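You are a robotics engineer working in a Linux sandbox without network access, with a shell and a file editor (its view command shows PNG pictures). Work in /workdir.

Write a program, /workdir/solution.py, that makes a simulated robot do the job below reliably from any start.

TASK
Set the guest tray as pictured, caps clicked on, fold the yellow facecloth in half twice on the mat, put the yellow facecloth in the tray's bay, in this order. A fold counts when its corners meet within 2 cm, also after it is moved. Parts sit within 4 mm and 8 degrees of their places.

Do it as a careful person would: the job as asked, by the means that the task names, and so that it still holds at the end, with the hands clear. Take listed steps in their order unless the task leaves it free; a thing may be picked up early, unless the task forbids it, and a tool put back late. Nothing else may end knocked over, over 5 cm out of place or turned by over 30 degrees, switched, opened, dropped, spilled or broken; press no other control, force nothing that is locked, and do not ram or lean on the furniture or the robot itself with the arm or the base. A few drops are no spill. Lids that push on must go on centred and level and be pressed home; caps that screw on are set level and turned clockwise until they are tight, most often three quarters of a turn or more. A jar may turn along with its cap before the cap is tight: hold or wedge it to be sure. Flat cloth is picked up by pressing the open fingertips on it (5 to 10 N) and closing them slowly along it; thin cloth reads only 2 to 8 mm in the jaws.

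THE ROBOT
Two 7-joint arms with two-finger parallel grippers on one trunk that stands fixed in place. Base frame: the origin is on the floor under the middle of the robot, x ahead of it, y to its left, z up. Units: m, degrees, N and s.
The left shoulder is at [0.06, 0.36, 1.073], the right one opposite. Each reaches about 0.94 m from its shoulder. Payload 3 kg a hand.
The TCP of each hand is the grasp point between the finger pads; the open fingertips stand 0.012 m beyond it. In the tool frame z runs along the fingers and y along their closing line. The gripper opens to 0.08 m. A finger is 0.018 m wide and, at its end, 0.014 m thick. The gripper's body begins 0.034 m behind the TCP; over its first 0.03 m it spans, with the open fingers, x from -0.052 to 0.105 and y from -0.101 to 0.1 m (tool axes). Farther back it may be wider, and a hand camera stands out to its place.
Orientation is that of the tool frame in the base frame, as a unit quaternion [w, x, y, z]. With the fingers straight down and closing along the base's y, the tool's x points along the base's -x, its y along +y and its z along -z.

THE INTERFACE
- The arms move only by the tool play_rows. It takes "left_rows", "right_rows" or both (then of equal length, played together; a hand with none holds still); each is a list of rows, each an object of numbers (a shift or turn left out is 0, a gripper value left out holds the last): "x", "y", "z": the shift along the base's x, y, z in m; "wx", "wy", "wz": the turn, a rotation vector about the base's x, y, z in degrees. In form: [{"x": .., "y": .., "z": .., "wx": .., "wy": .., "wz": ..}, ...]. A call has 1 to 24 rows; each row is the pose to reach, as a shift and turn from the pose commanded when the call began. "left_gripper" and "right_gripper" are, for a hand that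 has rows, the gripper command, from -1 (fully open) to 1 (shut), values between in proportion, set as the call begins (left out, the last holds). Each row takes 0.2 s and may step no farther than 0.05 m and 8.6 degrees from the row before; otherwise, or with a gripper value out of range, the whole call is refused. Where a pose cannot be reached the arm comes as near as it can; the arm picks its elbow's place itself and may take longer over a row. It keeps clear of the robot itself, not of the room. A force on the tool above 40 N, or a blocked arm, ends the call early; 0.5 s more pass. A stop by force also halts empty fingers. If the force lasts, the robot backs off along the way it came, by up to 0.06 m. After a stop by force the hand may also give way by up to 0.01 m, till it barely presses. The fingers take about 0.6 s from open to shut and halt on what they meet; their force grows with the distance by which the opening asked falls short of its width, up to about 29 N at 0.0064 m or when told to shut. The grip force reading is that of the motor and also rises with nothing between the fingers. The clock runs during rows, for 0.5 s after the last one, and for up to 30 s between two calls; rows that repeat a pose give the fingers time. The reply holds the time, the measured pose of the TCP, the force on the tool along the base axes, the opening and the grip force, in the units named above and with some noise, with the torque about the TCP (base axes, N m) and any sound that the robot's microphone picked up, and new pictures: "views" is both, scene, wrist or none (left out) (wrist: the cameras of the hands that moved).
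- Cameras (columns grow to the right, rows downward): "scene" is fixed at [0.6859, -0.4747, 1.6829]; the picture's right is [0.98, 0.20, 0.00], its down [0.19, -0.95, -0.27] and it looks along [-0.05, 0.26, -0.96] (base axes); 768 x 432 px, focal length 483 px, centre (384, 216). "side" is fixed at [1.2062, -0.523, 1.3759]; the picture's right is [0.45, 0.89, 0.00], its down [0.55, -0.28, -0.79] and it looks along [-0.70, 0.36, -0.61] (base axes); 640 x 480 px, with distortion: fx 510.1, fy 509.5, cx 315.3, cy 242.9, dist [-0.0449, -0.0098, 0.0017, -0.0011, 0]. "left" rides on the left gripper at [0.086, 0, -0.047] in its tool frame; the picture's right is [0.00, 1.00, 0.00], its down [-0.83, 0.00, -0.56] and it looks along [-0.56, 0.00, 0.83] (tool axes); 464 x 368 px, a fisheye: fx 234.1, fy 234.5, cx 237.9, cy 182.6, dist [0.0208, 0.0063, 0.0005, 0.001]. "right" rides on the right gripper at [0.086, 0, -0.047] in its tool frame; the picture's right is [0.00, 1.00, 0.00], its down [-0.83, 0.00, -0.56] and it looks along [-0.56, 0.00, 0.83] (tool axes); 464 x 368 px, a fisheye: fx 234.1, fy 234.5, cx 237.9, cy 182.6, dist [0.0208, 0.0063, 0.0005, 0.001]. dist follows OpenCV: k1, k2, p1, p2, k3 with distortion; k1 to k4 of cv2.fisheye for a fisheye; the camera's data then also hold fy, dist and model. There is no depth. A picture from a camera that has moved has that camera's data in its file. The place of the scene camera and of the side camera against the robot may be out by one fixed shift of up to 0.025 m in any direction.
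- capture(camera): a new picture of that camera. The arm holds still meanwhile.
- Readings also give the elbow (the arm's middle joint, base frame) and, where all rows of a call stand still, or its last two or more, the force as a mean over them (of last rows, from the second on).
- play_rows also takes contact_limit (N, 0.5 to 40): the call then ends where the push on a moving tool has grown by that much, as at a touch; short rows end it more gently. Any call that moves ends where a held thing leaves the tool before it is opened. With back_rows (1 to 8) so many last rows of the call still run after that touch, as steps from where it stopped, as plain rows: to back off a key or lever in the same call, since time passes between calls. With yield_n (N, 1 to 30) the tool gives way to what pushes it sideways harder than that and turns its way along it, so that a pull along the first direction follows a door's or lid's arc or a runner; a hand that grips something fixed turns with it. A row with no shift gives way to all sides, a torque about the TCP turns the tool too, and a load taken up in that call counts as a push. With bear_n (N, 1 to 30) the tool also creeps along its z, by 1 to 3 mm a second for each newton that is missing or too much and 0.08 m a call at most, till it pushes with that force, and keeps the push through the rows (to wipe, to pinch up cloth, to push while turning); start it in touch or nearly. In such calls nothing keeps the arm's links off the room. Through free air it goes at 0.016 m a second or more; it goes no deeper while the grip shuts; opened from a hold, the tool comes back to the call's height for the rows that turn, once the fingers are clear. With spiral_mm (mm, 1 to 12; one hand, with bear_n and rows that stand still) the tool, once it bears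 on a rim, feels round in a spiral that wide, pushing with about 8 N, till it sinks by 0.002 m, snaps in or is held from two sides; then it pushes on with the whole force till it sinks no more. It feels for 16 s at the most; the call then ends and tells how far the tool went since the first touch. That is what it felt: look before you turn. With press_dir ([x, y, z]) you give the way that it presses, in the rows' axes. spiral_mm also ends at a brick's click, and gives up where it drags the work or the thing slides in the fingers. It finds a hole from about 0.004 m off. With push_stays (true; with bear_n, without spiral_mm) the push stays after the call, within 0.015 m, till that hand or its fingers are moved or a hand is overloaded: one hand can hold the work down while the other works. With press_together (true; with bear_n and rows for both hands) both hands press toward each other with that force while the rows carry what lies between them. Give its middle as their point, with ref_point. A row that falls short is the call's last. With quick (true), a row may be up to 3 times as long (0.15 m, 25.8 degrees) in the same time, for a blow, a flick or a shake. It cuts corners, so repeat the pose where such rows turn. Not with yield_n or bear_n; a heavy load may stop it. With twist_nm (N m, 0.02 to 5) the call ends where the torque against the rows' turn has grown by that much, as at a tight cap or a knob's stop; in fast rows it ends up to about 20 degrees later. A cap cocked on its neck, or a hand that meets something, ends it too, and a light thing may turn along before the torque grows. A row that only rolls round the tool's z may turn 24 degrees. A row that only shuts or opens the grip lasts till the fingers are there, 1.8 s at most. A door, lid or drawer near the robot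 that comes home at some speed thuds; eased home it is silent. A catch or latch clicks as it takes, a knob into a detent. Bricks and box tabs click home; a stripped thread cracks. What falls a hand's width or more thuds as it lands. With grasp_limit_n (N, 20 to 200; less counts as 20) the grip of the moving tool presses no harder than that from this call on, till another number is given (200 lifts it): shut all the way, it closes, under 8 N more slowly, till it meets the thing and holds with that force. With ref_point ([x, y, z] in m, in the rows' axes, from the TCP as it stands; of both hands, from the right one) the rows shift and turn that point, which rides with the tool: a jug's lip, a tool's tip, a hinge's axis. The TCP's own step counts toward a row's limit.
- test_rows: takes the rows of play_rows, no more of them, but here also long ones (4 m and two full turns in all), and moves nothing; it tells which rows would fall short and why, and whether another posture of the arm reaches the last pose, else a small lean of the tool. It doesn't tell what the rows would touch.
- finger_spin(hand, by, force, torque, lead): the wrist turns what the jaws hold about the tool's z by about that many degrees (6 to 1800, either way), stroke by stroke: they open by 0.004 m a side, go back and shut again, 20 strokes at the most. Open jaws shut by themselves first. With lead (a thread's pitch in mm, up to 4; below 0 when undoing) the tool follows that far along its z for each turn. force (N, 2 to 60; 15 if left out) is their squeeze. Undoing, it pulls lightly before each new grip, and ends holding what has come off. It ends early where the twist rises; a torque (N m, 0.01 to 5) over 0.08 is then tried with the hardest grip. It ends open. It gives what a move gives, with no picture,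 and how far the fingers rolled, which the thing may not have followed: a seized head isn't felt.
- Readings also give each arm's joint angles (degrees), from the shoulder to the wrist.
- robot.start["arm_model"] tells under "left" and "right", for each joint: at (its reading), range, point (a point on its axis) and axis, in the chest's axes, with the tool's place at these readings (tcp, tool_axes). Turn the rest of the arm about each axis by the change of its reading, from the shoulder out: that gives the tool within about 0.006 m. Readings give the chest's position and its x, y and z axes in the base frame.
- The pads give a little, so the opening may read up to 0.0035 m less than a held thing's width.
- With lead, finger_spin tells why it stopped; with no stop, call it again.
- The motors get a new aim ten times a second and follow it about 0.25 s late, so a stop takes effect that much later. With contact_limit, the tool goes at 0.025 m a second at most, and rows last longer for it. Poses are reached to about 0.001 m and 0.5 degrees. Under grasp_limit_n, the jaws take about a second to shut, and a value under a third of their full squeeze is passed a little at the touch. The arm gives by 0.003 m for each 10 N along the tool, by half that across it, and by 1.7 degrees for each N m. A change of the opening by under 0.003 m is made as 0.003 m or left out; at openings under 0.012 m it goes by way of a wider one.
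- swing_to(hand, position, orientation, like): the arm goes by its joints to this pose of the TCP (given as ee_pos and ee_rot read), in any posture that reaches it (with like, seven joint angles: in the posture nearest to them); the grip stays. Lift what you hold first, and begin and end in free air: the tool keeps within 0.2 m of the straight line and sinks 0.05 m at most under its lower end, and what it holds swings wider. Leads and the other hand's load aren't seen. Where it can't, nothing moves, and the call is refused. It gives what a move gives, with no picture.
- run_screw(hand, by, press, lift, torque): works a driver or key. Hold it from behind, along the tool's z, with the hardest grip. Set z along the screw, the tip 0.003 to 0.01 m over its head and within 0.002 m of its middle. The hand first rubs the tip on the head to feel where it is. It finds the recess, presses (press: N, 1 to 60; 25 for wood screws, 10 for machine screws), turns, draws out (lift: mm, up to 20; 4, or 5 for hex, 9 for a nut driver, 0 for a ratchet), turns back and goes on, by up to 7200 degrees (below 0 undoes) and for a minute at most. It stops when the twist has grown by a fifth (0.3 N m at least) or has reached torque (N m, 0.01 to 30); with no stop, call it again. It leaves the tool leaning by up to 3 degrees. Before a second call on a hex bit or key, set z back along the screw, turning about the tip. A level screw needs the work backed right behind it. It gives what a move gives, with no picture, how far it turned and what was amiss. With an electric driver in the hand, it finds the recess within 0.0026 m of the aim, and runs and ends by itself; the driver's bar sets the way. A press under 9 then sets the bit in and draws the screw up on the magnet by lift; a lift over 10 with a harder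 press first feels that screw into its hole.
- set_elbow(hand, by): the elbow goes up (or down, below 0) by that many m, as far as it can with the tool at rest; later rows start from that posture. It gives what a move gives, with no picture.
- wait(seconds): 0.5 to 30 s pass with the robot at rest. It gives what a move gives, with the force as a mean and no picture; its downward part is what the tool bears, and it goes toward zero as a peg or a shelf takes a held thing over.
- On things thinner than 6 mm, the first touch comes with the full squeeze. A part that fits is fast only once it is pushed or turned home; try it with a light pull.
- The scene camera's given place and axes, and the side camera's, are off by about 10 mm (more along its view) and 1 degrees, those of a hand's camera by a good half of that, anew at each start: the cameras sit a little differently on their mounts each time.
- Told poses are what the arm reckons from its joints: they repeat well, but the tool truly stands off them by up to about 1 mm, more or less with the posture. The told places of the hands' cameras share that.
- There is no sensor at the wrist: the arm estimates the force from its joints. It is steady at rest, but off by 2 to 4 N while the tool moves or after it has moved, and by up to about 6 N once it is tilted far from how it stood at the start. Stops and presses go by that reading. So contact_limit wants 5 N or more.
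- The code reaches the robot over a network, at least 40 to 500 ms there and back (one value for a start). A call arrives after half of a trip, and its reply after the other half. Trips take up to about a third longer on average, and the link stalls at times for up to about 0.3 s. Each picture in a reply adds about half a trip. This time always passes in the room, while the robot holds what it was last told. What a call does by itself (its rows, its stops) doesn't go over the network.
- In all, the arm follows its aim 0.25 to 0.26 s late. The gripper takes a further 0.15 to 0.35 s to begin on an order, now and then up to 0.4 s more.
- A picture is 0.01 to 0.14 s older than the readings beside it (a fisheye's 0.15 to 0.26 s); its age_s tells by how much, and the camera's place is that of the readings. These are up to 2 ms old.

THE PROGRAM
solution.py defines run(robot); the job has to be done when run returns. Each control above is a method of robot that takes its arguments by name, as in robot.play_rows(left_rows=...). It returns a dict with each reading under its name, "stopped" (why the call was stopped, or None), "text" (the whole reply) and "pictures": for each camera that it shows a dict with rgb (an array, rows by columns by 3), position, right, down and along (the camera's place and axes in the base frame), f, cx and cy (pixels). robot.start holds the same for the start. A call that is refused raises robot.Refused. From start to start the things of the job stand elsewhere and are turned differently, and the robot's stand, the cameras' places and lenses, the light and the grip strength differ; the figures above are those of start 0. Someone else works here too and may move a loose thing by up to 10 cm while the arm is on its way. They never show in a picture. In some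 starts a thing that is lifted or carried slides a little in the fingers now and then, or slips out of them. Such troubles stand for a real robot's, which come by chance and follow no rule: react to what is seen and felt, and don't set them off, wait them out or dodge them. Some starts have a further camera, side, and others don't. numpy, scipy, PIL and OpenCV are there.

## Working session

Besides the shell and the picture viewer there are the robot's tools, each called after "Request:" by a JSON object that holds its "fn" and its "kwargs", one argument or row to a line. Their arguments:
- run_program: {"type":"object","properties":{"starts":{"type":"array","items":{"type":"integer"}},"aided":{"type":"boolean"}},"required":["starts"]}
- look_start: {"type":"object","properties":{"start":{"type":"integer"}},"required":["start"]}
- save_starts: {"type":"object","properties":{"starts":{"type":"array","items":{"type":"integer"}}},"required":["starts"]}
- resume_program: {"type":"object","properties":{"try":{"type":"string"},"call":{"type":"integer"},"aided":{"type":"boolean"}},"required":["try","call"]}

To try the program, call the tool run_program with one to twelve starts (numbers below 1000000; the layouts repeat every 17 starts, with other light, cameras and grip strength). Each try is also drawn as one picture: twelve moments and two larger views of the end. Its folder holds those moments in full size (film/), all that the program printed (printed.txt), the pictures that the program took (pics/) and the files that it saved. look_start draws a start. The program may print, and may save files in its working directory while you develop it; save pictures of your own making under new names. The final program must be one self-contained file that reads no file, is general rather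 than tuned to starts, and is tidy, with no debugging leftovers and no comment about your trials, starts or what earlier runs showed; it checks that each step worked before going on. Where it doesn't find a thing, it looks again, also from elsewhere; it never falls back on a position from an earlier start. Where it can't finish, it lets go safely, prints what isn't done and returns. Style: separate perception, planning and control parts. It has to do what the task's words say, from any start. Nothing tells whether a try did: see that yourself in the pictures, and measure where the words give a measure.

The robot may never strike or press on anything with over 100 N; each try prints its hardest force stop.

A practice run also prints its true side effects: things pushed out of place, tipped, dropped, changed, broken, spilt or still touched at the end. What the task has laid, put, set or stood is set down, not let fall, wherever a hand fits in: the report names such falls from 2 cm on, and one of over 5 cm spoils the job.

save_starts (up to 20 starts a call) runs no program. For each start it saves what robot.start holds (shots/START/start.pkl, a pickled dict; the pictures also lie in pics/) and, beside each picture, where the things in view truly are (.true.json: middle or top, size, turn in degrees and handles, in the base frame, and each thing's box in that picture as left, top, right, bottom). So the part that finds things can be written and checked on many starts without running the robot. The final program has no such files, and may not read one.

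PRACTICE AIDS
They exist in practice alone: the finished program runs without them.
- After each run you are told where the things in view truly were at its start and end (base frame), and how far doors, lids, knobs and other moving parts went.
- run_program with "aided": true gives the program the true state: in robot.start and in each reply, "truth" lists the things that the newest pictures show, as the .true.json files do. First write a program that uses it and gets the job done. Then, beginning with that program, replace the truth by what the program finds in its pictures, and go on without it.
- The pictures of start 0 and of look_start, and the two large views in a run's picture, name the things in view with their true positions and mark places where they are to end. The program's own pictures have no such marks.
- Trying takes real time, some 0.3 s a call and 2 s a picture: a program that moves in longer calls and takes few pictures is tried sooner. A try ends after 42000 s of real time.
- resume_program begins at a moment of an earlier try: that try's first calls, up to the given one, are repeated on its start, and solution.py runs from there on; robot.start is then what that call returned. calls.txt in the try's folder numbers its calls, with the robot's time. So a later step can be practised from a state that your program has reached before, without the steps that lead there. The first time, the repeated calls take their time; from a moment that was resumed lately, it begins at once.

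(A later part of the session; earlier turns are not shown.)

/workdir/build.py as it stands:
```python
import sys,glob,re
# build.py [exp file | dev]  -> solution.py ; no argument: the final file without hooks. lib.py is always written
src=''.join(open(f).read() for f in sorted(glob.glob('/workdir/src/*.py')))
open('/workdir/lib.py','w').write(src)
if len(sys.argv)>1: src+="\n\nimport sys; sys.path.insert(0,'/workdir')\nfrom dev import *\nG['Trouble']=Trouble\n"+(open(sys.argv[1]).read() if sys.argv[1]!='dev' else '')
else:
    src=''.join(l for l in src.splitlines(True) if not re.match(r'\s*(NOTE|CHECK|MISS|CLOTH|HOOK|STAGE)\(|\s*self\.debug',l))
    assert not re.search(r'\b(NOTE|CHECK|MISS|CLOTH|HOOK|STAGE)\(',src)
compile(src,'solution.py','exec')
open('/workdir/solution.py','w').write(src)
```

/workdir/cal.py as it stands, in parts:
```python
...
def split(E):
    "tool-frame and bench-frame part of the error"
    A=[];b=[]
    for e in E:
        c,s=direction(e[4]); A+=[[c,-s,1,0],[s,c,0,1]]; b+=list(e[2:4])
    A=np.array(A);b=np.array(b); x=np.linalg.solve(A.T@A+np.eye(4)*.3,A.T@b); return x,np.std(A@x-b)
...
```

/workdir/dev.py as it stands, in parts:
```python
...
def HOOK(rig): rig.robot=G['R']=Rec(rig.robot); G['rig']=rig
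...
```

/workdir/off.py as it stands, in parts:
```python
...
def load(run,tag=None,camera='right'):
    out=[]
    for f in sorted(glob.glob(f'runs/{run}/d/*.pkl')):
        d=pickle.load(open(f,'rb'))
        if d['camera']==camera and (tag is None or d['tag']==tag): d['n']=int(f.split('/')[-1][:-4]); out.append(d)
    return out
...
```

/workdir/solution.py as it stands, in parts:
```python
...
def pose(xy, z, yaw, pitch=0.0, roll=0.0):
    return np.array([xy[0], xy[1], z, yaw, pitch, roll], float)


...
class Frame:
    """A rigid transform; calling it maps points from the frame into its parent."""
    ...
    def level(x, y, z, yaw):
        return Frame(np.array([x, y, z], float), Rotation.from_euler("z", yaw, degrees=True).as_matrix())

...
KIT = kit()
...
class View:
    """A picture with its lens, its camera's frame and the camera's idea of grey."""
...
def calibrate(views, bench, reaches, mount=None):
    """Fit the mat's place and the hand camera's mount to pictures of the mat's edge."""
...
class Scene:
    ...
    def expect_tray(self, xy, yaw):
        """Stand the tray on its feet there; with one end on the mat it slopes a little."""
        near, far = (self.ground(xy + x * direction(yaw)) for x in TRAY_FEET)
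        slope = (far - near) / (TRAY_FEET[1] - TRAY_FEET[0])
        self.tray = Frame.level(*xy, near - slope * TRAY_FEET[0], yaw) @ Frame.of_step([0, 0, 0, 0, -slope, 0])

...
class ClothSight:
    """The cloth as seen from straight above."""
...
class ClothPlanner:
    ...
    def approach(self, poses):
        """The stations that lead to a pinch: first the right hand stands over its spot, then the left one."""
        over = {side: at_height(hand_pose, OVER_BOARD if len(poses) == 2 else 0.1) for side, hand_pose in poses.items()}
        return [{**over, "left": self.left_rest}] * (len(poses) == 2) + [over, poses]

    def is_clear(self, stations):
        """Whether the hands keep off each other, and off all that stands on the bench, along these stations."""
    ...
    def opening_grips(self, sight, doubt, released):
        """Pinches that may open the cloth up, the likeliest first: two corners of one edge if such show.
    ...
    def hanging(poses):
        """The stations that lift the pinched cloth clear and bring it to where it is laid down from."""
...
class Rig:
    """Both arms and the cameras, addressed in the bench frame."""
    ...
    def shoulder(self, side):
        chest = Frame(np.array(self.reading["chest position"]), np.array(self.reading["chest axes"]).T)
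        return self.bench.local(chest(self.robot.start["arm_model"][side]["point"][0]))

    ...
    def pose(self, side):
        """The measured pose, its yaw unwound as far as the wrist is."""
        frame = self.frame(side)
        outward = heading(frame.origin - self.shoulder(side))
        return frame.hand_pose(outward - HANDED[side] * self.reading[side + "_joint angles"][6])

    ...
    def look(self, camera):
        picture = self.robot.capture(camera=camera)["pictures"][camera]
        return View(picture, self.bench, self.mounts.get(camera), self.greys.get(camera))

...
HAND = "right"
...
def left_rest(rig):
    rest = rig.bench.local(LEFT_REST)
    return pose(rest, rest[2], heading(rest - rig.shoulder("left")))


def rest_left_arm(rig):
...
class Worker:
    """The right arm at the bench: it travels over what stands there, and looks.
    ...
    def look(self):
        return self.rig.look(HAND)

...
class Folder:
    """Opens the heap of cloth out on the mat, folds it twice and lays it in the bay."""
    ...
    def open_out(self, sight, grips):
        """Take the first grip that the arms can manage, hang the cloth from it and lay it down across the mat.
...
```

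View /workdir/v/a.png

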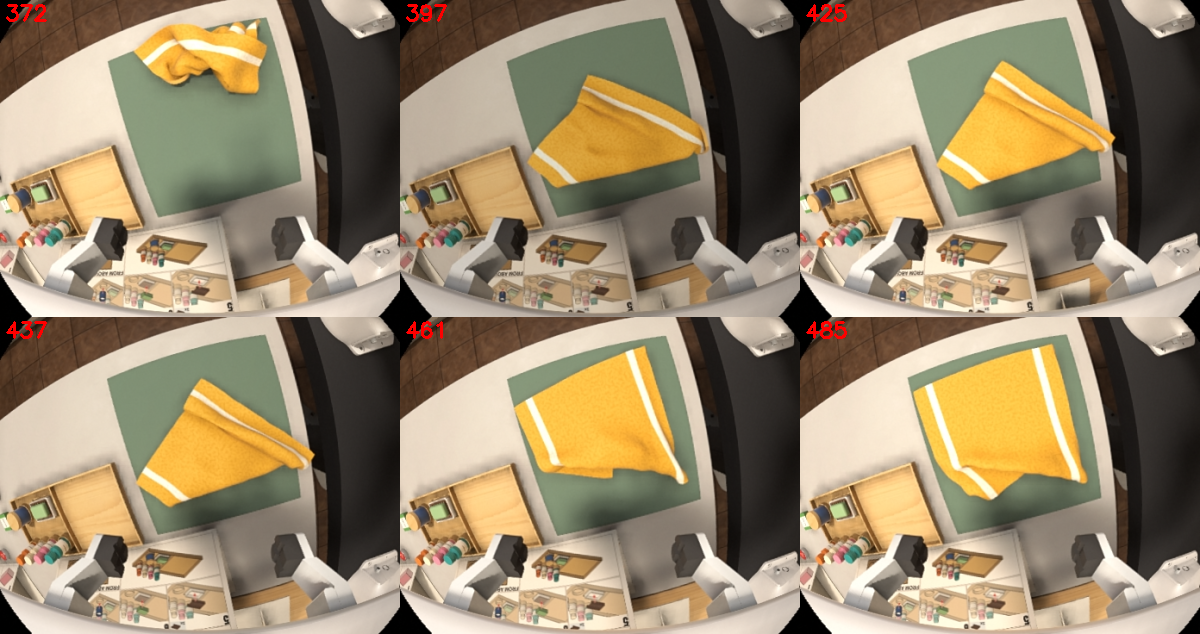

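```bash
cd /workdir && awk '{d=$2-p; p=$2; printf "%s%s%.1f ", (NR%30==0? "\n"$1": ":""), ($4=="play_rows"?"":substr($4,1,1)), d}' runs/048_start124/calls.txt | tail -19; ls exp; cat > exp/rep.py <<'E'
import json,glob
from PIL import Image
def pic(n):
    f=glob.glob('/workdir/runs/048_start117/pics/%03d_right.png'%n)[0]
    d=json.load(open(f[:-3]+'json')); d['rgb']=np.array(Image.open(f).convert('RGB')); return d
def prepare(rig):
    ns=sorted(int(f.split('/')[-1][:3]) for f in glob.glob('/workdir/runs/048_start117/pics/*_right.png'))[1:7]
    rig.bench=Frame.level(.415,-.164,.74,0)
    views=[View(pic(n),rig.bench) for n in ns]
    rig.greys[HAND]=np.median([v.grey for v in views],axis=0)
    for v in views: v.grey=rig.greys[HAND]
    rig.bench,rig.mounts[HAND],share=calibrate(views,rig.bench,(45,30,20,12,6,3,2,2),None)
    w=Worker(rig); w.scene.expect_tray(np.array([.267,.08]),0)
    for p in KIT: w.scene.placed[p]=Frame.level(*p.place,0)
    f=Folder(w)
    for k,n in enumerate((372,397)): f.planner.opening_grips(ClothSight(View(pic(n),rig.bench,rig.mounts[HAND],rig.greys[HAND])),.03*k,None)
    return f
def run(robot):
    print(robot.start['text'])
    if robot.start['clock']>800:
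        robot.capture(camera='scene'); robot.capture(camera='left'); return
    if 'arm_model' not in robot.start: robot.start['arm_model']=pickle.load(open('/workdir/shots/0/start.pkl','rb'))['arm_model']
    rig=Rig(robot); HOOK(rig); f=prepare(rig)
    call=rig._call
    def c(*a,**k):
        r=call(*a,**k); log('   J',*[(rig.reading[s+'_joint angles'],rig.reading[s+'_elbow'],rig.pose(s).round(3).tolist()) for s in('left','right')]); return r
    rig._call=c
    rest_left_arm(rig); s=f.look(); f.open_out(s,f.planner.opening_grips(s,.06,None))
E
python build.py exp/rep.py; ./py - <<'E'
import solution as S,pickle,types,numpy as np
st=pickle.load(open('shots/0/start.pkl','rb'))
rig=S.Rig(types.SimpleNamespace(start=st)); f=S.prepare(rig)
for n,d in((425,.06),(397,0)):
    s=S.ClothSight(S.View(S.pic(n),rig.bench,rig.mounts['right'],rig.greys['right']))
    g=[p for p in f.planner.opening_grips(s,d,None)[:10] if f.planner.is_clear(f.planner.approach(p)+f.planner.hanging(p))]
    print(n,[{k:v.round(3).tolist() for k,v in p.items()} for p in g[:2]])
print(S.left_rest(rig),rig.shoulder('left'),rig.shoulder('right'))
E
rm -f log.txt; sed -n 1,86p src/e_plan.py
```

```text
270: 2.1 c0.1 1.9 c0.1 6.3 c0.1 4.8 c0.1 4.5 c0.1 4.4 c0.1 5.1 c0.1 1.3 3.8 2.0 0.8 4.2 c0.1 2.7 2.0 1.2 2.0 c0.2 4.0 c0.1 4.2 2.0 0.8 
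300: 3.4 3.0 c0.1 2.4 2.2 2.7 1.2 3.8 c0.1 3.6 c0.1 4.1 2.0 0.8 4.8 c0.1 2.3 2.2 2.6 1.2 3.8 c0.1 4.0 c0.2 3.9 2.2 0.8 3.1 2.8 c0.1 
330: 2.3 2.2 2.4 1.2 1.8 c0.1 4.3 c0.1 1.1 3.8 2.0 0.8 4.0 1.5 2.0 1.2 2.9 c0.1 4.2 2.0 0.9 4.4 1.5 2.0 1.2 4.5 c0.1 4.0 2.0 0.8 
360: 3.8 c0.0 2.1 1.8 1.2 2.7 c0.1 4.9 c0.1 4.1 2.0 0.8 3.7 1.8 2.1 1.2 4.0 3.8 c0.1 1.0 3.8 2.0 0.8 4.1 c0.2 2.1 2.0 1.3 1.6 s3.7 
390: 2.6 c0.1 4.0 c0.1 4.0 2.0 0.8 3.1 2.8 c0.1 2.2 1.6 1.2 2.6 c0.1 3.9 3.2 c0.1 0.9 3.8 2.2 0.8 3.6 3.2 c0.1 2.3 1.9 1.1 2.7 c0.1 
420: 3.8 c0.1 3.9 2.2 0.8 4.0 c0.1 2.1 2.2 2.6 1.2 2.6 c0.1 3.0 c0.2 3.8 2.0 0.9 4.7 c0.1 1.9 18.0 2.3 1.2 2.9 c0.1 3.0 c0.1 3.9 2.0 
450: 0.8 4.0 c0.1 2.3 2.2 2.5 1.3 2.6 c0.1 3.1 2.6 2.2 0.8 1.0 14.1 1.3 3.0 1.4 3.0 2.6 c0.1 1.1 c0.1 3.1 2.8 c0.1 t0.3 3.4 0.9 1.2 
480: 3.0 1.4 1.4 0.8 2.0 0.8 4.2 4.6 2.0 1.6 4.7 c0.1 t0.5 3.2 3.2 1.6 2.0 3.0 1.4 1.4 0.8 2.2 0.9 3.4 0.8 1.4 3.8 2.0 1.6 1.6 
510: 3.8 2.4 c0.1 t0.5 2.2 3.6 1.6 1.2 3.8 1.4 1.4 0.8 3.4 0.8 3.6 1.7 1.7 3.9 2.0 1.6 1.6 3.6 2.4 c0.1 t0.5 t0.3 2.2 s1.2 4.2 2.3 
540: 1.6 2.0 1.4 3.7 0.8 4.0 2.0 1.6 1.6 3.5 2.9 2.6 c0.1 3.1 c0.1 3.2 c0.1 3.6 1.4 1.6 1.4 1.8 1.2 4.0 c0.2 3.0 c0.1 3.4 c0.1 4.0 
570: 1.4 1.6 1.4 1.8 1.2 4.1 c0.1 3.0 c0.1 3.2 c0.1 3.0 2.6 c0.1 t0.5 2.2 s1.4 3.4 1.7 1.2 3.0 1.4 2.6 0.9 3.3 0.9 1.4 4.0 6.4 1.6 
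600: 1.6 3.7 2.5 c0.1 t0.4 2.3 3.9 2.4 1.2 3.0 1.4 1.4 0.8 3.2 0.8 3.0 1.0 1.6 3.8 2.2 1.6 1.6 3.6 2.5 c0.1 t0.4 t0.3 2.2 4.2 1.7 
630: 2.2 2.0 1.4 1.3 0.8 4.0 2.0 1.7 1.6 3.7 4.7 c0.1 3.0 c0.2 3.0 c0.1 t0.3 2.6 0.8 1.5 2.1 1.5 2.5 1.6 0.8 4.2 2.0 1.6 2.9 2.6 
660: c0.2 3.2 c0.1 4.5 c0.1 t0.4 3.2 1.2 1.6 3.0 1.4 3.0 0.8 5.4 4.6 2.1 1.6 4.7 c0.1 t0.3 0.9 s2.5 4.1 0.9 1.2 3.0 1.4 2.2 0.8 4.2 
690: 4.6 2.0 1.6 4.6 c0.2 t0.5 2.2 4.0 2.3 1.2 3.0 1.4 0.8 3.3 0.8 3.1 1.0 1.7 3.9 2.0 1.6 2.4 3.6 2.3 c0.1 t0.5 2.3 3.5 1.6 1.2 
720: 3.0 1.4 0.8 2.4 0.8 2.8 1.0 1.7 3.8 2.4 1.6 1.6 3.6 2.5 c0.1 t0.4 t0.3 2.3 s1.2 4.2 2.4 1.6 2.6 1.4 4.0 0.8 4.0 2.4 1.6 1.6 
750: 3.4 4.7 c0.1 3.0 c0.2 3.2 c0.1 4.2 1.6 1.6 1.4 1.6 1.2 2.9 2.8 c0.1 1.2 s2.5 4.6 c0.1 3.3 c0.1 t0.3 2.4 0.8 1.4 2.2 1.4 1.9 1.4 
780: 0.8 4.2 2.0 1.7 2.9 2.8 c0.1 3.3 c0.1 t0.4 4.5 4.4 0.8 1.2 2.6 1.4 2.1 1.9 0.8 4.3 4.2 2.4 1.6 3.1 3.1 c0.1 1.9 c0.1 3.6 c0.1 
810: 3.4 1.6 1.6 1.4 1.4 1.2 3.3 c0.1 1.5 c0.1 3.2 c0.2 0.9 1.4 cl.py
cloth1.py
collect.py
drop.py
fold1.py
hov.py
loop.py
loopt.py
pinch1.py
queue
slide1.py
spread1.py
study.py
topple.py
tray.py
tray1.py
x.py
425 [{'left': [-0.156, 0.077, 0.018, -46.147, 0.0, 0.0], 'right': [-0.015, -0.077, 0.018, 133.853, 0.0, 0.0]}, {'left': [0.126, 0.047, 0.018, -138.696, 0.0, 0.0], 'right': [-0.015, -0.077, 0.018, 41.304, 0.0, 0.0]}]
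397 [{'left': [-0.138, 0.081, 0.018, -47.827, 0.0, 0.0], 'right': [0.007, -0.06, 0.018, 132.173, 0.0, 0.0]}, {'left': [-0.145, 0.072, 0.018, -41.117, 0.0, 0.0], 'right': [0.007, -0.06, 0.018, 138.883, 0.0, 0.0]}]
[-0.09491945  0.56429802  0.39        8.7178022   0.          0.        ] [-0.3550219   0.52441404  0.3331    ] [-0.35506625 -0.19558596  0.3331    ]


# ======================================================================================
# Planning: reach, clearance and grasps
# ======================================================================================

FULL_OPENING, FINGERTIP, HOVER = 0.08, 0.012, 0.08
CAMERA_IN_HAND, CAMERA_ALONG = np.array([0.086, 0.0, -0.047]), np.array([-0.563, 0.0, 0.826])
WRIST_BEHIND, WRIST_ASIDE, WRIST_RADIUS = 0.207, 0.088, 0.07
CRAMPED_STRETCH, LEAST_STRETCH, EASY_STRETCH, FULL_STRETCH = 0.25, 0.38, 0.71, 0.7185
WRIST_TURN, WORKING_TURN = (-100.0, 198.0), 45.0
HANDED = {"left": -1, "right": 1}
LANE_EDGE = -0.018
BOARD = np.array([[x, BOARD_FOOT + s * np.sin(np.radians(BOARD_LEAN)), s * np.cos(np.radians(BOARD_LEAN))]
                  for x in np.linspace(*BOARD_SPAN, 24) for s in np.linspace(0, BOARD_LENGTH, 33)])


def viewpoint(xy, height, yaw, pitch):
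    """The hand pose whose camera looks at a spot on the table from that height."""
    axes = Frame.of_hand(pose((0, 0), 0, yaw, pitch)).axes
    along = axes @ CAMERA_ALONG
    position = np.array([*xy, 0]) + along * height / along[2] - axes @ CAMERA_IN_HAND
    return pose(position, position[2], yaw, pitch)


def overhead(xy, height, yaw):
    """A hand pose whose camera is straight above a spot."""
    return viewpoint(xy + height / 4 * direction(yaw), height, yaw, -20)


@dataclass
class Arm:
    """Where an arm can take its hand."""
    shoulder: np.ndarray
    side: str = "right"

    def outward(self, point):
        return heading(point[:2] - self.shoulder[:2])

    def wrist(self, hand_pose):
        hand = Frame.of_hand(hand_pose)
        toward = hand.local(self.shoulder)[:2]
        return hand([*toward * WRIST_ASIDE / length(toward), -WRIST_BEHIND])

    def bulk(self, hand_pose):
        """Points round the hand's body and its wrist."""
        body = [resample(rectangle(0.08, 0.101, z, (0.028, 0)), 0.03) for z in (-0.034, -0.07, -0.11)]
        return np.vstack([Frame.of_hand(hand_pose)(np.vstack(body)), self.wrist(hand_pose) + circle(WRIST_RADIUS, 0, count=12)])

    def stretch(self, hand_pose):
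        return length(self.wrist(hand_pose) - self.shoulder)

    def wound(self, hand_pose):
        """The same pose with its yaw in the wrist's range, or None if the wrist cannot turn there."""
        low, high = sorted(HANDED[self.side] * np.array(WRIST_TURN))
        turn = wrap(hand_pose[3] - self.outward(hand_pose), (low + high) / 2)
        if not low <= turn <= high:
            return None
        return np.array([*hand_pose[:3], self.outward(hand_pose) + turn, *hand_pose[4:]])

    def looking_at(self, xy, height, turn, pitch):
        """A viewpoint with the hand turned by that much from outward, or less if that would cramp the arm."""
        for turn in np.linspace(turn, 0, 10):
            hand_pose = viewpoint(xy, height, self.outward(np.array(xy)) + turn, pitch)
            if self.stretch(hand_pose) > LEAST_STRETCH:
                break
        return self.within_reach(hand_pose)

    def eased(self, hand_pose):
        """The pose, leaning toward the shoulder or away from it if the arm would be cramped or stretched."""
        way = direction(self.outward(hand_pose) - hand_pose[3])
        lean = np.array([0, 0, 0, 0, *way]) * (-1 if self.stretch(hand_pose) < LEAST_STRETCH else 1)
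        for degrees in range(0, 40, 2):
            if CRAMPED_STRETCH < self.stretch(hand_pose + degrees * lean) < EASY_STRETCH - 0.02:
                break
        return hand_pose + degrees * lean

    def within_reach(self, hand_pose):
        """The pose, drawn in toward the shoulder if the arm is too short for it, or eased if the arm would be cramped."""
        if self.stretch(hand_pose) < CRAMPED_STRETCH:
            return self.eased(hand_pose)
        inward = pose(-0.005 * direction(self.outward(hand_pose)), 0, 0)
        while self.stretch(hand_pose) > FULL_STRETCH:
            hand_pose = hand_pose + inward
        return hand_pose
```

Request:
{"fn": "resume_program", "kwargs": {
  "try": "048_start117",
  "call": 370
}}

```text
start 117: the program ran to its end; ended at 829 s after 16 calls; force stops 1, the hardest at 101 N; side effects: none; picture: runs/049_start117/film.png
truly, at the start (base frame, m): soap dish middle [0.937, -0.234, 0.749], turned 6.0 degrees; soap rest middle [0.907, -0.311, 0.746], turned -4.0 degrees; guest soap middle [0.824, -0.327, 0.749], turned 63.0 degrees; cotton pot middle [0.824, -0.213, 0.763], turned -9.0 degrees; pot lid middle [0.752, -0.321, 0.749], turned 153.0 degrees; shampoo bottle middle [0.542, -0.351, 0.78], turned -165.0 degrees; lotion bottle middle [0.708, -0.247, 0.78], turned 25.0 degrees; shower gel bottle middle [0.761, -0.247, 0.78], turned 3.0 degrees; bath oil bottle middle [0.594, -0.205, 0.78], turned -2.0 degrees; bottle cap middle [0.596, -0.331, 0.748], turned -6.0 degrees; bottle cap middle [0.646, -0.333, 0.748], turned -37.0 degrees; bottle cap middle [0.607, -0.285, 0.748], turned -3.0 degrees; bottle cap middle [0.653, -0.273, 0.748], turned -102.0 degrees; yellow facecloth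 middle [0.428, -0.187, 0.766], its own corners [[0.373, -0.27, 0.756], [0.431, -0.212, 0.746], [0.574, -0.168, 0.754], [0.359, -0.246, 0.769]], 30% lying open; mat top [0.415, -0.164, 0.743], turned 0.0 degrees; tray's bay top [0.685, -0.084, 0.748], turned 0.0 degrees
truly, at the end (base frame, m): soap dish middle [0.816, -0.124, 0.757], turned 0.0 degrees; soap rest middle [0.817, -0.125, 0.758], turned 0.0 degrees; guest soap middle [0.814, -0.125, 0.773], turned -1.0 degrees; cotton pot middle [0.898, -0.125, 0.771], turned 20.0 degrees; pot lid middle [0.898, -0.125, 0.796], turned -163.0 degrees; shampoo bottle middle [0.792, -0.034, 0.788], turned -121.0 degrees; lotion bottle middle [0.833, -0.035, 0.788], turned -19.0 degrees; shower gel bottle middle [0.873, -0.035, 0.788], turned -57.0 degrees; bath oil bottle middle [0.914, -0.034, 0.788], turned -61.0 degrees; bottle cap middle [0.792, -0.034, 0.825], turned -22.0 degrees; bottle cap middle [0.833, -0.035, 0.825], turned -81.0 degrees; bottle cap middle [0.873, -0.035, 0.825], turned -34.0 degrees; bottle cap middle [0.914, -0.034, 0.825], turned -135.0 degrees; yellow facecloth middle [0.393, -0.133, 0.751], its own corners [[0.565, -0.121, 0.746], [0.413, -0.199, 0.746], [0.226, -0.085, 0.744], [0.4, -0.265, 0.746]], 57% lying open; mat top [0.415, -0.164, 0.743], turned 0.0 degrees; tray's bay top [0.682, -0.084, 0.748], turned 0.0 degrees
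clock: 793.4
left_ee_pos: [0.2844, -0.0853, 0.9007]
left_ee_rot: [-0.001, 0.406, 0.914, -0.002]
left_force: [-0.5, -0.4, -1.6]
left_ft_torque: [-0.05, -0.04, 0.06]
left_gripper_width: 0.0602
left_finger_force: 0.2
left_joint angles: [-3.9, 19.2, 65.7, 136.4, -28.0, 38.8, 35.2]
left_elbow: [0.201, 0.2941, 1.3599]
left hand out of reach, approached as far as the arm can: row 3 (row 3: the arm would meet the other arm; short by 0.012 m and 0.0 degrees)
right_ee_pos: [0.4221, -0.2238, 0.9151]
right_ee_rot: [-0.005, 0.916, -0.402, -0.001]
right_force: [0.4, 0.9, 0.8]
right_ft_torque: [-0.06, 0.18, -0.05]
right_gripper_width: 0.0597
right_finger_force: 0.0
right_joint angles: [9.2, -11.4, 12.2, 158.2, 5.5, 32.8, -116.1]
right_elbow: [0.0731, -0.3401, 1.399]
left joints allow a turn about the tool's z of: [40.0, -10.0]
right joints allow a turn about the tool's z of: [0.0, -100.0]
chest position: [0.0004, -0.0, 1.0731]
chest axes: [[1.0, 0.0, -0.0003], [0.0, 1.0, 0.0], [0.0003, 0.0, 1.0]]
```

```bash
cd /workdir; grep -v miss runs/049_start117/log.txt | cut -c1-420 | head -40
```

```text
 #1 n=16 t=794.9  l [0.2834, -0.0861, 0.902] F[0.2, 0.3, -0.8] w60.2 g0  left hand out of reach, approached as far as the arm can: row 1 (row 1: the arm would meet the other arm; short by 0.04 m and 0.0 degrees)
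   J ([-3.9, 19.1, 65.9, 136.3, -27.8, 39.0, 35.1], [0.2001, 0.2941, 1.361], [-0.132, 0.078, 0.162, -47.905, -0.012, -0.256]) ([9.1, -11.5, 12.1, 158.1, 5.4, 32.9, -116.2], [0.0731, -0.3401, 1.399], [0.008, -0.06, 0.176, 132.608, 0.335, -0.478])
 #2 n=3 t=795.8  l [0.2834, -0.0861, 0.902] F[0.2, 0.3, -0.8] w60.2 g0  left hand out of reach, approached as far as the arm can: row 1 (row 1: the arm would meet the other arm; short by 0.029 m and 0.0 degrees)
   J ([-3.9, 19.1, 65.9, 136.3, -27.8, 39.0, 35.1], [0.2001, 0.2941, 1.361], [-0.132, 0.078, 0.162, -47.905, -0.012, -0.256]) ([9.1, -11.5, 12.1, 158.1, 5.4, 32.9, -116.2], [0.0731, -0.3401, 1.399], [0.008, -0.06, 0.176, 132.608, 0.335, -0.478])
 REFUSED swing_to it found no way there; nothing moved
 #3 n=14 t=800.5  l [0.3201, 0.3994, 1.1297] F[0.1, -0.2, 0.0] w60.2 g0  
   J ([-124.5, 79.3, 141.6, 151.5, -38.6, 101.9, 46.7], [-0.067, 0.635, 1.1949], [-0.095, 0.564, 0.39, 8.829, -0.105, 0.123]) ([9.1, -11.4, 12.1, 158.2, 5.4, 32.8, -116.2], [0.0731, -0.3401, 1.399], [0.007, -0.06, 0.176, 132.608, 0.335, -0.478])
> straighten left [-124.5, 79.3, 141.6, 151.5, -38.6, 101.9, 46.7]
 #4 swing_to t=804.3 {'hand': 'left', 'position': [0.3201, 0.39939999999999987, 1.1297], 'orientation': [np.float64(-0.0010000300013500232), np.float64(-0.07700231010395517), np.float64(0.9970299113460174), np.float64(0.0010000300013500813)], 'like': [-8.613690536492925, 10, 0, 120, 0, 50, np.float64(0.21898958905832622)]} l [0.3962, 0.4428, 1.1444] F[6.3, 2.7, -5.5] w60.2 g0 STOP stopped (left hand): the arm was blo
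> straightened left [-72.1, -12.7, 94.6, 151.4, -77.6, 123.0, -21.7]
 #5 n=17 t=808.4 {'right_gripper': -1.0} r [0.4356, -0.1285, 1.0161] F[1.9, 0.2, 1.0] w79.6 g0  the left wrist leant on something, up to 7 N | stops so far: 1
   J ([-72.2, -12.6, 94.8, 151.4, -77.6, 123.0, -21.7], [0.115, 0.2629, 1.3801], [-0.019, 0.607, 0.404, 72.869, -52.788, 160.031]) ([0.6, -7.0, 35.3, 131.9, -9.5, 69.3, -35.5], [0.0881, -0.3123, 1.3949], [0.021, 0.036, 0.276, 75.159, -19.913, -0.379])
 #6 capture right straightened left
 #7 test every row is in reach
> grip ('left', [-0.155, 0.076, 0.018, -45.748, 0.0, 0.0]) ('right', [-0.015, -0.077, 0.018, 134.252, 0.0, 0.0])
> rank 0
 #8 n=13 t=812.3 {'right_gripper': -0.1} r [0.3997, -0.2412, 1.0196] F[1.8, 0.1, 0.7] w43.5 g0  stops so far: 1
   J ([-72.2, -12.7, 94.8, 151.4, -77.6, 122.9, -21.8], [0.115, 0.262, 1.3798], [-0.018, 0.607, 0.404, 72.869, -52.788, 160.031]) ([11.9, -30.3, 7.4, 156.4, 4.7, 53.6, -118.7], [-0.0291, -0.3681, 1.387], [-0.015, -0.077, 0.28, 134.351, -0.017, -0.256])
 #9 n=15 t=813.7 {'left_gripper': -0.1} l [0.3897, 0.4173, 1.1376] F[5.8, 3.9, -4.7] w44.3 g0 STOP stopped in row 4 (left hand): the arm was blocked; the commanded pose is now the measured one the left wrist leant on something, up to 11 N | stops so far: 2 | stopped in row 4 (left hand): the arm was blocked; the commanded pose is now the measured one
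   J ([-77.3, -19.3, 103.1, 148.6, -69.5, 121.5, -17.0], [0.1121, 0.2232, 1.3649], [-0.025, 0.582, 0.398, 66.455, -49.661, 152.121]) ([11.9, -30.3, 7.4, 156.4, 4.7, 53.6, -118.6], [-0.0291, -0.3681, 1.387], [-0.015, -0.077, 0.28, 134.201, -0.061, -0.15])
 #10 n=5 t=816.4 {'left_gripper': -0.5, 'right_gripper': -0.5} l [0.3887, 0.4175, 1.1377] F[5.6, 2.7, -5.3] w60.2 g0 r [0.3997, -0.2413, 1.0197] F[1.3, -0.3, 0.0] w59.7 g0  stops so far: 2
   J ([-77.0, -19.1, 102.8, 148.9, -69.6, 121.6, -16.9], [0.111, 0.2238, 1.3662], [-0.026, 0.582, 0.398, 66.514, -49.702, 152.063]) ([11.9, -30.3, 7.4, 156.4, 4.7, 53.6, -118.6], [-0.0291, -0.3681, 1.387], [-0.015, -0.077, 0.28, 134.201, 0.045, -0.106])
 #11 n=4 t=818.0  l [0.3874, 0.4179, 1.1878] F[6.6, 3.8, -5.9] w60.2 g0 r [0.3988, -0.2416, 1.0702] F[0.4, 1.7, 0.1] w59.7 g0  stops so far: 2
   J ([-50.6, -16.1, 75.9, 149.9, -76.3, 125.4, -24.0], [0.0789, 0.257, 1.382], [-0.028, 0.582, 0.448, 66.502, -49.8, 151.93]) ([12.2, -34.2, 6.5, 151.5, 4.1, 62.4, -118.5], [-0.0491, -0.3739, 1.38], [-0.016, -0.077, 0.33, 134.201, -0.061, -0.15])
 #12 n=5 t=819.5  l [0.3871, 0.419, 1.1273] F[6.5, 4.6, -5.0] w60.2 g0 r [0.3992, -0.2402, 1.0526] F[-0.2, 1.3, -0.1] w59.7 g0 STOP stopped in row 4 (left hand): the force on the tool passed its limit at 101 N (the readings are from after the stop); the commanded pose is now the measured one the left wrist leant on something, up to 8 N | stops so far: 3, the hardest at 101 N | stopped in row 4 (left hand): the force 
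   J ([-81.7, -20.2, 107.5, 148.6, -68.2, 121.2, -15.3], [0.1191, 0.2179, 1.3611], [-0.028, 0.583, 0.387, 66.724, -49.281, 152.205]) ([12.5, -33.0, 6.6, 153.4, 4.2, 59.3, -118.3], [-0.0429, -0.3731, 1.3829], [-0.016, -0.076, 0.313, 134.201, -0.061, -0.15])
 #13 n=18 t=823.7  l [0.3551, 0.4071, 1.1293] F[4.2, 2.8, -3.5] w60.2 g0  stops so far: 3, the hardest at 101 N
   J ([-60.3, -23.2, 72.5, 133.3, -30.8, 115.1, 18.4], [0.0779, 0.2329, 1.3731], [-0.06, 0.571, 0.389, 38.713, -25.151, 78.682]) ([12.5, -33.0, 6.6, 153.3, 4.2, 59.4, -118.3], [-0.0429, -0.3731, 1.3829], [-0.016, -0.077, 0.312, 134.201, 0.045, -0.106])
 #14 n=18 t=828.0  l [0.3196, 0.4006, 1.1302] F[-0.3, -0.3, -0.3] w60.2 g0  stops so far: 3, the hardest at 101 N
   J ([-25.7, -57.8, 12.2, 155.2, 10.7, 82.1, -12.3], [-0.1351, 0.2472, 1.3089], [-0.095, 0.565, 0.39, 8.372, 0.098, -0.237]) ([12.5, -33.0, 6.5, 153.3, 4.2, 59.4, -118.3], [-0.0429, -0.3731, 1.3829], [-0.016, -0.077, 0.312, 134.201, -0.016, -0.256])
> straighten left [-25.7, -57.8, 12.2, 155.2, 10.7, 82.1, -12.3]
 #15 swing_to t=829.2 {'hand': 'left', 'position': [0.3196, 0.40059999999999985, 1.1302], 'orientation': [np.float64(0.0010003286619569912), np.float64(-0.0730239923228645), np.float64(0.9973276759711778), np.float64(-0.0020006573239140972)], 'like': [-8.910280851132, 10, 0, 120, 0, 50, np.float64(-0.5346699916398343)]} l [0.3197, 0.4007, 1.1301] F[0.2, -0.7, -1.2] w60.2 g0  stops so far: 3, the hardest at 101 N
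> straightened left [-10.7, -56.4, 1.3, 155.5, 1.2, 80.9, -1.8]
```

```bash
cd /workdir; L="runs/04[1-5]_start*/log.txt"; echo leant $(cat $L | grep -c leant) blocked $(cat $L | grep -c "was blocked") meet $(cat $L | grep "would meet" | grep -vc " test ") refused $(cat $L | grep -c "REFUSED swing") twohand $(cat $L | grep -c "> pinched (.*) (") ; grep "leant\|was blocked" $L | cut -c6-60,200-330 | head -8; echo; grep "would meet" $L | grep -v " test " | sed -E 's/F\[[^]]*\]//g; s/hand out of reach, approached as far as the arm can//' | cut -c6-260 | head -20; echo; cat $L | grep "> straighten left" | awk -F'[][,]' '{j=$4<0?-$4:$4; h[int(j/10)*10]++} END{for(k in h) printf "%s:%s ",k,h[k]}'; echo; cat $L | grep "> straighten right" | awk -F'[][,]' '{j=$4<0?-$4:$4; h[int(j/10)*10]++} END{for(k in h) printf "%s:%s ",k,h[k]}'; echo;  cat $L | grep "swing_to" | grep "'left'" | grep -v "'position': \[0.3[12]" | sed -E "s/'orientation.*\]\}//" | cut -c1-200 | head -20
```

```text
leant 41 blocked 24 meet 64 refused 2 twohand 1198
041_start39/log.txt: #831 n=12 t=1830.6 {'bear_n': 8} land): the arm was blocked (forearm on the other arm); the commanded pose is now the measured one the right forearm leant on somethi
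041_start39/log.txt: #832 n=8 t=1832.6 {'left_gripper':45] F[3.0, -0.2, 2.0] w0.0 g20 STOP stopped in row 3 (right hand): the arm was blocked; the commanded pose is now the measured one 
041_start39/log.txt: #834 n=4 t=1834.7 {'right_gripper'rm); the commanded pose is now the measured one hardest press of base, trunk or arm so far: 41 N | stops so far: 4, the hardest at 
041_start39/log.txt: #847 n=12 t=1866.4 {'bear_n': 8} lhing, up to 35 N | hardest press of base, trunk or arm so far: 41 N | stops so far: 4, the hardest at 40 N
041_start39/log.txt: #848 n=8 t=1867.6 {'left_gripper':.77] F[2.0, 1.7, 2.5] w24.0 g0 STOP stopped in row 1 (right hand): the arm was blocked (forearm on the other arm); the commanded po
041_start39/log.txt: #849 n=1 t=1869.1  l [0.5087, -0.1 | hardest press of base, trunk or arm so far: 41 N | stops so far: 5, the hardest at 40 N
041_start39/log.txt: #850 n=14 t=1873.0  l [0.6105, -0.s blocked (arm near the other arm); the commanded pose is now the measured one the left forearm leant on something, up to 5 N | har
041_start40/log.txt: #464 n=12 t=1051.8 {'bear_n': 8} lething, up to 35 N | hardest press of base, trunk or arm so far: 33 N | stops so far: 1, the hardest at 40 N

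041_start34/log.txt: #383 n=19 t=849.7 {'right_gripper': -1.0} r [0.3007, -0.3208, 0.9348]  w79.9 g0  right : row 15 (row 15: the arm would meet the robot's body; short by 0.016 m and 0.0 degrees) | stops so far: 4, the hardest at 50 N
041_start34/log.txt: #531 n=14 t=1187.1 {'right_gripper': -1.0} r [0.2811, -0.3066, 0.8556]  w79.9 g0  right : row 12 (row 12: the arm would meet the robot's body; short by 0.019 m and 4.0 degrees) | stops so far: 4, the hardest at 50 N
041_start34/log.txt: #1044 n=14 t=2349.4 {'right_gripper': -1.0} r [0.2834, -0.315, 0.8736]  w79.9 g0  right : row 11 (row 11: the arm would meet the robot's body; short by 0.012 m and 3.0 degrees) | stops so far: 4, the hardest at 50 N
041_start34/log.txt: #1047 n=20 t=2358.1 {'right_gripper': -1.0} r [0.2826, -0.3148, 0.9639]  w79.9 g0  right : row 15 (row 15: the arm would meet the robot's body; short by 0.01 m and 0.0 degrees) | stops so far: 4, the hardest at 50 N
041_start40/log.txt: #602 n=17 t=1357.3  l [0.5451, -0.0406, 0.9451]  w4.4 g32 r [0.5112, -0.2438, 0.9493]  w4.8 g32  left : row 7 (row 7: the arm would meet the other arm; short by 0.006 m and 1.0 degrees) | hardest press of base, trunk or arm so far: 39
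041_start40/log.txt: #603 n=16 t=1359.0  l [0.5524, -0.0523, 0.9513]  w4.4 g32 r [0.5128, -0.2537, 0.9571]  w4.8 g32  left : row 5 (row 5: the arm would meet the other arm; short by 0.004 m and 1.0 degrees) | hardest press of base, trunk or arm so far: 39
041_start40/log.txt: #604 n=16 t=1361.1 {'contact_limit': 6} l [0.57, -0.0743, 0.9646]  w4.4 g32 r [0.5123, -0.2735, 0.9715]  w4.8 g32  left : row 7 (row 7: the arm would meet the other arm; short by 0.004 m and 1.0 degrees) | hardest press of base, trunk
041_start40/log.txt: #605 n=17 t=1362.8  l [0.5712, -0.0761, 0.9653]  w4.4 g32 r [0.5051, -0.283, 0.9729]  w4.8 g32  left : row 1 (row 1: the arm would meet the other arm; short by 0.02 m and 5.0 degrees) | hardest press of base, trunk or arm so far: 39 N
041_start40/log.txt: #800 n=3 t=1800.3  l [0.4461, 0.0759, 0.8051]  w44.4 g0 r [0.5048, -0.0904, 0.7973]  w43.6 g0  left : row 2 (row 2: the arm would meet the other arm; short by 0.007 m and 0.0 degrees) | hardest press of base, trunk or arm so far: 39 N
041_start40/log.txt: #1104 n=19 t=2509.7  l [0.2981, -0.1486, 0.773]  w4.0 g32 r [0.4495, -0.3049, 0.7879]  w4.2 g32  left : row 1 (row 1: the arm would meet the other arm; short by 0.017 m and 3.0 degrees) | hardest press of base, trunk or arm so far: 39
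041_start40/log.txt: #1105 n=20 t=2510.9  l [0.3012, -0.1494, 0.7747]  w4.0 g32 r [0.451, -0.3066, 0.7926]  w4.2 g32  left : row 2 (row 2: the arm would meet the other arm; short by 0.004 m and 1.0 degrees) | hardest press of base, trunk or arm so far: 39
041_start40/log.txt: #1106 n=20 t=2511.8 {'contact_limit': 6} l [0.3029, -0.1497, 0.7759]  w4.0 g32 r [0.4518, -0.307, 0.795]  w4.2 g32  left : row 1 (row 1: the arm would meet the other arm; short by 0.003 m and 1.0 degrees) | hardest press of base, trun
041_start40/log.txt: #1107 n=13 t=2512.7  l [0.3047, -0.1504, 0.7775]  w4.0 g32 r [0.4528, -0.3078, 0.81]  w4.2 g32  left : row 1 (row 1: the arm would meet the other arm; short by 0.027 m and 6.0 degrees) | hardest press of base, trunk or arm so far: 39 
041_start42/log.txt: #621 n=11 t=1327.5 {'left_gripper': -0.1} l [0.3218, 0.0378, 1.0271]  w44.3 g0  left : row 11 (row 11: the arm would meet the other arm; short by 0.028 m and 1.0 degrees)
041_start42/log.txt: #623 n=4 t=1331.2  l [0.3219, 0.0383, 1.0605]  w60.1 g0 r [0.5386, 0.0106, 1.0697]  w59.5 g0  left : row 4 (row 4: the arm would meet the other arm; short by 0.017 m and 0.0 degrees)
041_start42/log.txt: #781 n=5 t=1666.8  l [0.3147, 0.0019, 0.9244]  w44.0 g0 r [0.5089, -0.0793, 0.9034]  w43.7 g0  left : row 3 (row 3: the arm would meet the other arm; short by 0.021 m and 0.0 degrees) | stops so far: 1, the hardest at 40 N
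041_start42/log.txt: #1194 n=5 t=2505.9  l [0.3261, -0.0116, 0.8454]  w44.0 g0 r [0.412, -0.1455, 0.8251]  w44.0 g0  left : row 5 (row 5: the arm would meet the other arm; short by 0.02 m and 0.0 degrees) | stops so far: 4, the hardest at 63 N
041_start43/log.txt: #506 n=3 t=1128.1  l [0.6661, -0.0632, 0.8059]  w43.5 g0 r [0.5269, -0.2286, 0.7969]  w43.8 g0  left : row 2 (row 2: the arm would meet the other arm; short by 0.007 m and 0.0 degrees)
041_start44/log.txt: #258 n=3 t=540.0  l [0.3258, -0.1203, 0.7929]  w43.9 g0 r [0.3467, -0.2692, 0.7856]  w43.9 g0  left : row 3 (row 3: the arm would meet the other arm; short by 0.008 m and 0.0 degrees)
041_start47/log.txt: #553 n=5 t=1243.8  l [0.5202, 0.0746, 0.8458]  w44.1 g0 r [0.4683, -0.0708, 0.8241]  w44.9 g0  left : row 5 (row 5: the arm would meet the other arm; short by 0.021 m and 0.0 degrees)

10:321 20:88 30:2 140:1 
10:223 20:61 30:19 40:8 50:6 
 #616 swing_to t=1378.3 {'hand': 'left', 'position': [0.6035803154184023, 0.44388807009133335, 1.1304999999999998],  l [0.6039, 0.4439, 1.1308] F[1.0, -0.5, -1.9] w30.0 g0  stops so far: 4, the hardes
 #828 swing_to t=1846.7 {'hand': 'left', 'position': [0.6038812694252385, 0.4419117642420157, 1.1302999999999999],  l [0.6043, 0.4421, 1.1304] F[1.1, -0.4, -0.7] w30.0 g0  stops so far: 4, the hardest
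 #1267 swing_to t=2853.8 {'hand': 'left', 'position': [0.6035200588856701, 0.4442780588331534, 1.1303999999999998],  l [0.6036, 0.4443, 1.1302] F[0.6, 0.6, 0.5] w30.0 g0  stops so far: 4, the hardest 
 #1213 swing_to t=2707.6 {'hand': 'left', 'position': [0.6042798952470642, 0.4403802310380863, 1.1301999999999999],  l [0.6039, 0.4408, 1.13] F[0.2, 4.8, -2.8] w29.7 g0  hardest press of base, trunk o
 #308 swing_to t=697.6 {'hand': 'left', 'position': [0.6034951001010145, 0.44453905480966815, 1.1294999999999997],  l [0.6036, 0.4447, 1.129] F[2.4, -0.9, 0.0] w29.8 g0  
 #454 swing_to t=1029.7 {'hand': 'left', 'position': [0.60344755968644, 0.4453844029280294, 1.1291999999999998],  l [0.6036, 0.4454, 1.1292] F[0.8, 0.0, -0.4] w30.2 g0  stops so far: 1, the hardest at
 #611 swing_to t=1378.2 {'hand': 'left', 'position': [0.6040088358138429, 0.4418282936464444, 1.1298999999999997],  l [0.6038, 0.442, 1.1298] F[1.8, 0.9, 1.0] w30.4 g0  hardest press of base, trunk or
 #637 swing_to t=1439.8 {'hand': 'left', 'position': [0.6032103025261872, 0.44635432217485216, 1.1301999999999999],  l [0.6034, 0.4462, 1.1299] F[1.5, -0.2, -1.3] w30.4 g0  hardest press of base, trun
 #827 swing_to t=1869.2 {'hand': 'left', 'position': [0.6035826790924392, 0.4439727341722012, 1.1298999999999997],  l [0.6037, 0.4438, 1.1298] F[1.9, 0.2, -0.6] w30.4 g0  hardest press of base, trunk 
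 #849 swing_to t=1924.9 {'hand': 'left', 'position': [0.603434441476901, 0.44482902582166706, 1.1295999999999997],  l [0.6036, 0.4445, 1.1295] F[0.6, -1.2, 0.6] w30.2 g0  hardest press of base, trunk 
 #971 swing_to t=2212.1 {'hand': 'left', 'position': [0.6035849112660491, 0.4435358339085448, 1.1299999999999997],  l [0.604, 0.4434, 1.1301] F[2.0, 0.6, 0.5] w30.4 g0  hardest press of base, trunk or
 #1132 swing_to t=2576.2 {'hand': 'left', 'position': [0.6036479381252272, 0.44354818157697984, 1.1301999999999999],  l [0.6035, 0.4431, 1.1306] F[2.0, -1.7, -0.2] w30.4 g0  hardest press of base, tru
 #1294 swing_to t=2944.4 {'hand': 'left', 'position': [0.6036383086970089, 0.4436109664076364, 1.1298999999999997],  l [0.6043, 0.4436, 1.1298] F[0.7, -1.3, 0.0] w30.2 g0  hardest press of base, trunk
 #361 swing_to t=772.0 {'hand': 'left', 'position': [0.6039645873236148, 0.4432395127943676, 1.1297999999999997],  l [0.6038, 0.4437, 1.1301] F[1.3, 1.2, 0.5] w29.5 g0  
 #513 swing_to t=1094.0 {'hand': 'left', 'position': [0.603572680542221, 0.4451242036107328, 1.1302999999999999],  l [0.6037, 0.4455, 1.1298] F[1.0, 1.7, 0.3] w29.8 g0  
 #1293 swing_to t=2722.7 {'hand': 'left', 'position': [0.6035947544232174, 0.4436943424824046, 1.1303999999999998],  l [0.6033, 0.4437, 1.1307] F[2.4, 0.3, -0.7] w29.8 g0  hardest press of base, trunk
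 #333 swing_to t=762.3 {'hand': 'left', 'position': [0.6036213622870376, 0.44332134137563634, 1.1301999999999999],  l [0.6031, 0.4429, 1.1304] F[0.1, 1.0, -0.2] w30.4 g0  
 #455 swing_to t=1016.4 {'hand': 'left', 'position': [0.6033456946102078, 0.44519628449440724, 1.1290999999999998],  l [0.6034, 0.4449, 1.1291] F[0.5, 0.0, 2.3] w30.1 g0  
 #512 swing_to t=1145.2 {'hand': 'left', 'position': [0.6033186776911496, 0.44526820737526135, 1.1294999999999997],  l [0.6033, 0.445, 1.1291] F[0.2, 0.3, 1.8] w59.5 g0  
 #640 swing_to t=1419.4 {'hand': 'left', 'position': [0.6032323388006526, 0.4459152665587505, 1.1297999999999997],  l [0.6038, 0.4463, 1.1293] F[-0.4, -0.4, 2.1] w29.4 g0  
```

```bash
cd /workdir; cat > a39.py <<'E'
import glob,re,numpy as np
for n in (41,42,43,44,45):
    ev=[];two=0;unt=0
    for r in sorted(glob.glob(f'runs/{n:03d}_start*')):
        G=None;seen=None
        for l in open(r+'/log.txt'):
            if l.startswith('> look') : G=None; seen=None
            if l.startswith('> P {"k": "B'): G='fold'; seen=None
            if l.startswith('> grip'):
                G=' '.join(m[0]+','.join('%d'%v for v in (np.array(m[1].split(','),float)*[1e3,1e3,1,1,1,1])[[0,1,3]]) for m in re.findall(r"'(.)\w+', \[(.*?)\]",l)); two+='left' in l; k=0
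            if l.startswith(' #') and ' test ' not in l:
                f=''.join(c for c,t in(('M','meet the other'),('B','was blocked'),('L','leant'),('b',"robot's body"),('R','out of reach')) if t in l)
                if "swing_to" in l and "'left'" in l and "'position': [0.6" in l: f+='U'; unt+=1
                if f:
                    if seen is None: seen=[r[14:],G]; ev.append(seen)
                    seen.append(f.replace('MR','M').replace('bR','b'))
    print(n,two,'untwists',unt,'events',len(ev))
    if n>41: print(' | '.join(' '.join(map(str,e)) for e in ev))
E
./py a39.py; grep -h "straighten left" runs/04[1-5]_start*/log.txt | awk -F'[][,]' '$4>30||$4<-30'; grep -l "straighten left.*, 14[0-9]\.[0-9], 1" runs/04[1-5]_start*/log.txt
```

```text
41 264 untwists 59 events 84
42 180 untwists 4 events 7
52 l-96,88,-34 r79,-32,145 M U | 56 None R L L L L L L | 56 l-106,77,-22 r101,-24,157 U | 58 l-131,32,-31 r33,-83,148 M | 58 l-112,74,-17 r108,4,162 U | 59 l-137,32,-11 r76,-23,168 M | 59 l-146,78,-43 r29,-84,136 U
43 164 untwists 3 events 11
68 r-95,-63,57 R | 68 r-95,-62,145 R | 68 l-129,88,-44 r21,-54,135 M M M | 68 l-109,75,-18 r113,-2,161 U | 69 l-98,90,-87 r-86,-133,92 R | 69 l-96,89,-87 r-86,-135,92 R | 70 l-113,92,-22 r97,-5,157 U | 71 l-114,-106,-30 r22,-182,149 M | 73 None R R R R | 80 l-102,-138,4 r104,-119,184 M M M M | 83 l-133,112,-59 r-35,-38,120 U
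44 199 untwists 6 events 16
100 l-148,75,-41 r23,-63,138 M U | 85 None BL L BL BL BL L L | 86 l-137,63,-75 r-85,-123,104 BL BL B B | 86 l-130,67,-78 r-86,-124,101 L BL BL L B B | 86 l-123,98,-14 r84,31,165 U | 87 l-118,92,-29 r74,-16,150 U | 87 l97,-50,-151 r-68,-135,28 M | 87 l98,-50,-152 r-70,-135,27 R U | 90 l-138,75,-46 r13,-84,133 U | 90 l-119,87,-19 r92,9,160 M M M M | 92 l-103,94,-38 r70,-55,141 U | 93 l-105,75,-6 r119,46,173 M | 93 l-108,74,1 r113,80,181 M | 93 l-98,88,-1 r121,79,178 M | 95 l-100,-63,-49 r-2,-178,130 M | 99 l-97,88,-86 r-85,-133,93 M
45 121 untwists 9 events 13
102 l-91,91,-42 r59,-55,137 U | 102 l-123,88,-35 r63,-52,144 U | 102 l-113,93,-46 r46,-58,133 U | 102 l-13,55,-60 r81,-93,119 M | 102 l-153,37,-62 r-88,-129,117 M U | 103 l-139,49,-26 r66,-64,153 U | 104 l-112,85,-45 r45,-61,134 U | 104 l-83,87,-46 r71,-75,133 U | 104 l97,45,-99 r91,-116,80 M | 104 l-96,111,-21 r111,30,158 U | 106 l-123,80,-40 r37,-72,139 U | 107 None R R R R | 107 l-119,88,-22 r92,0,157 M M M M
> straighten left [-121.1, 82.6, 140.7, 151.2, -40.4, 104.6, 49.3]
> straighten left [-55.3, -68.1, 31.1, 153.5, 28.9, 91.3, -32.9]
> straighten left [-54.1, -67.3, 30.6, 153.4, 28.0, 90.7, -32.2]
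runs/043_start68/log.txt
```

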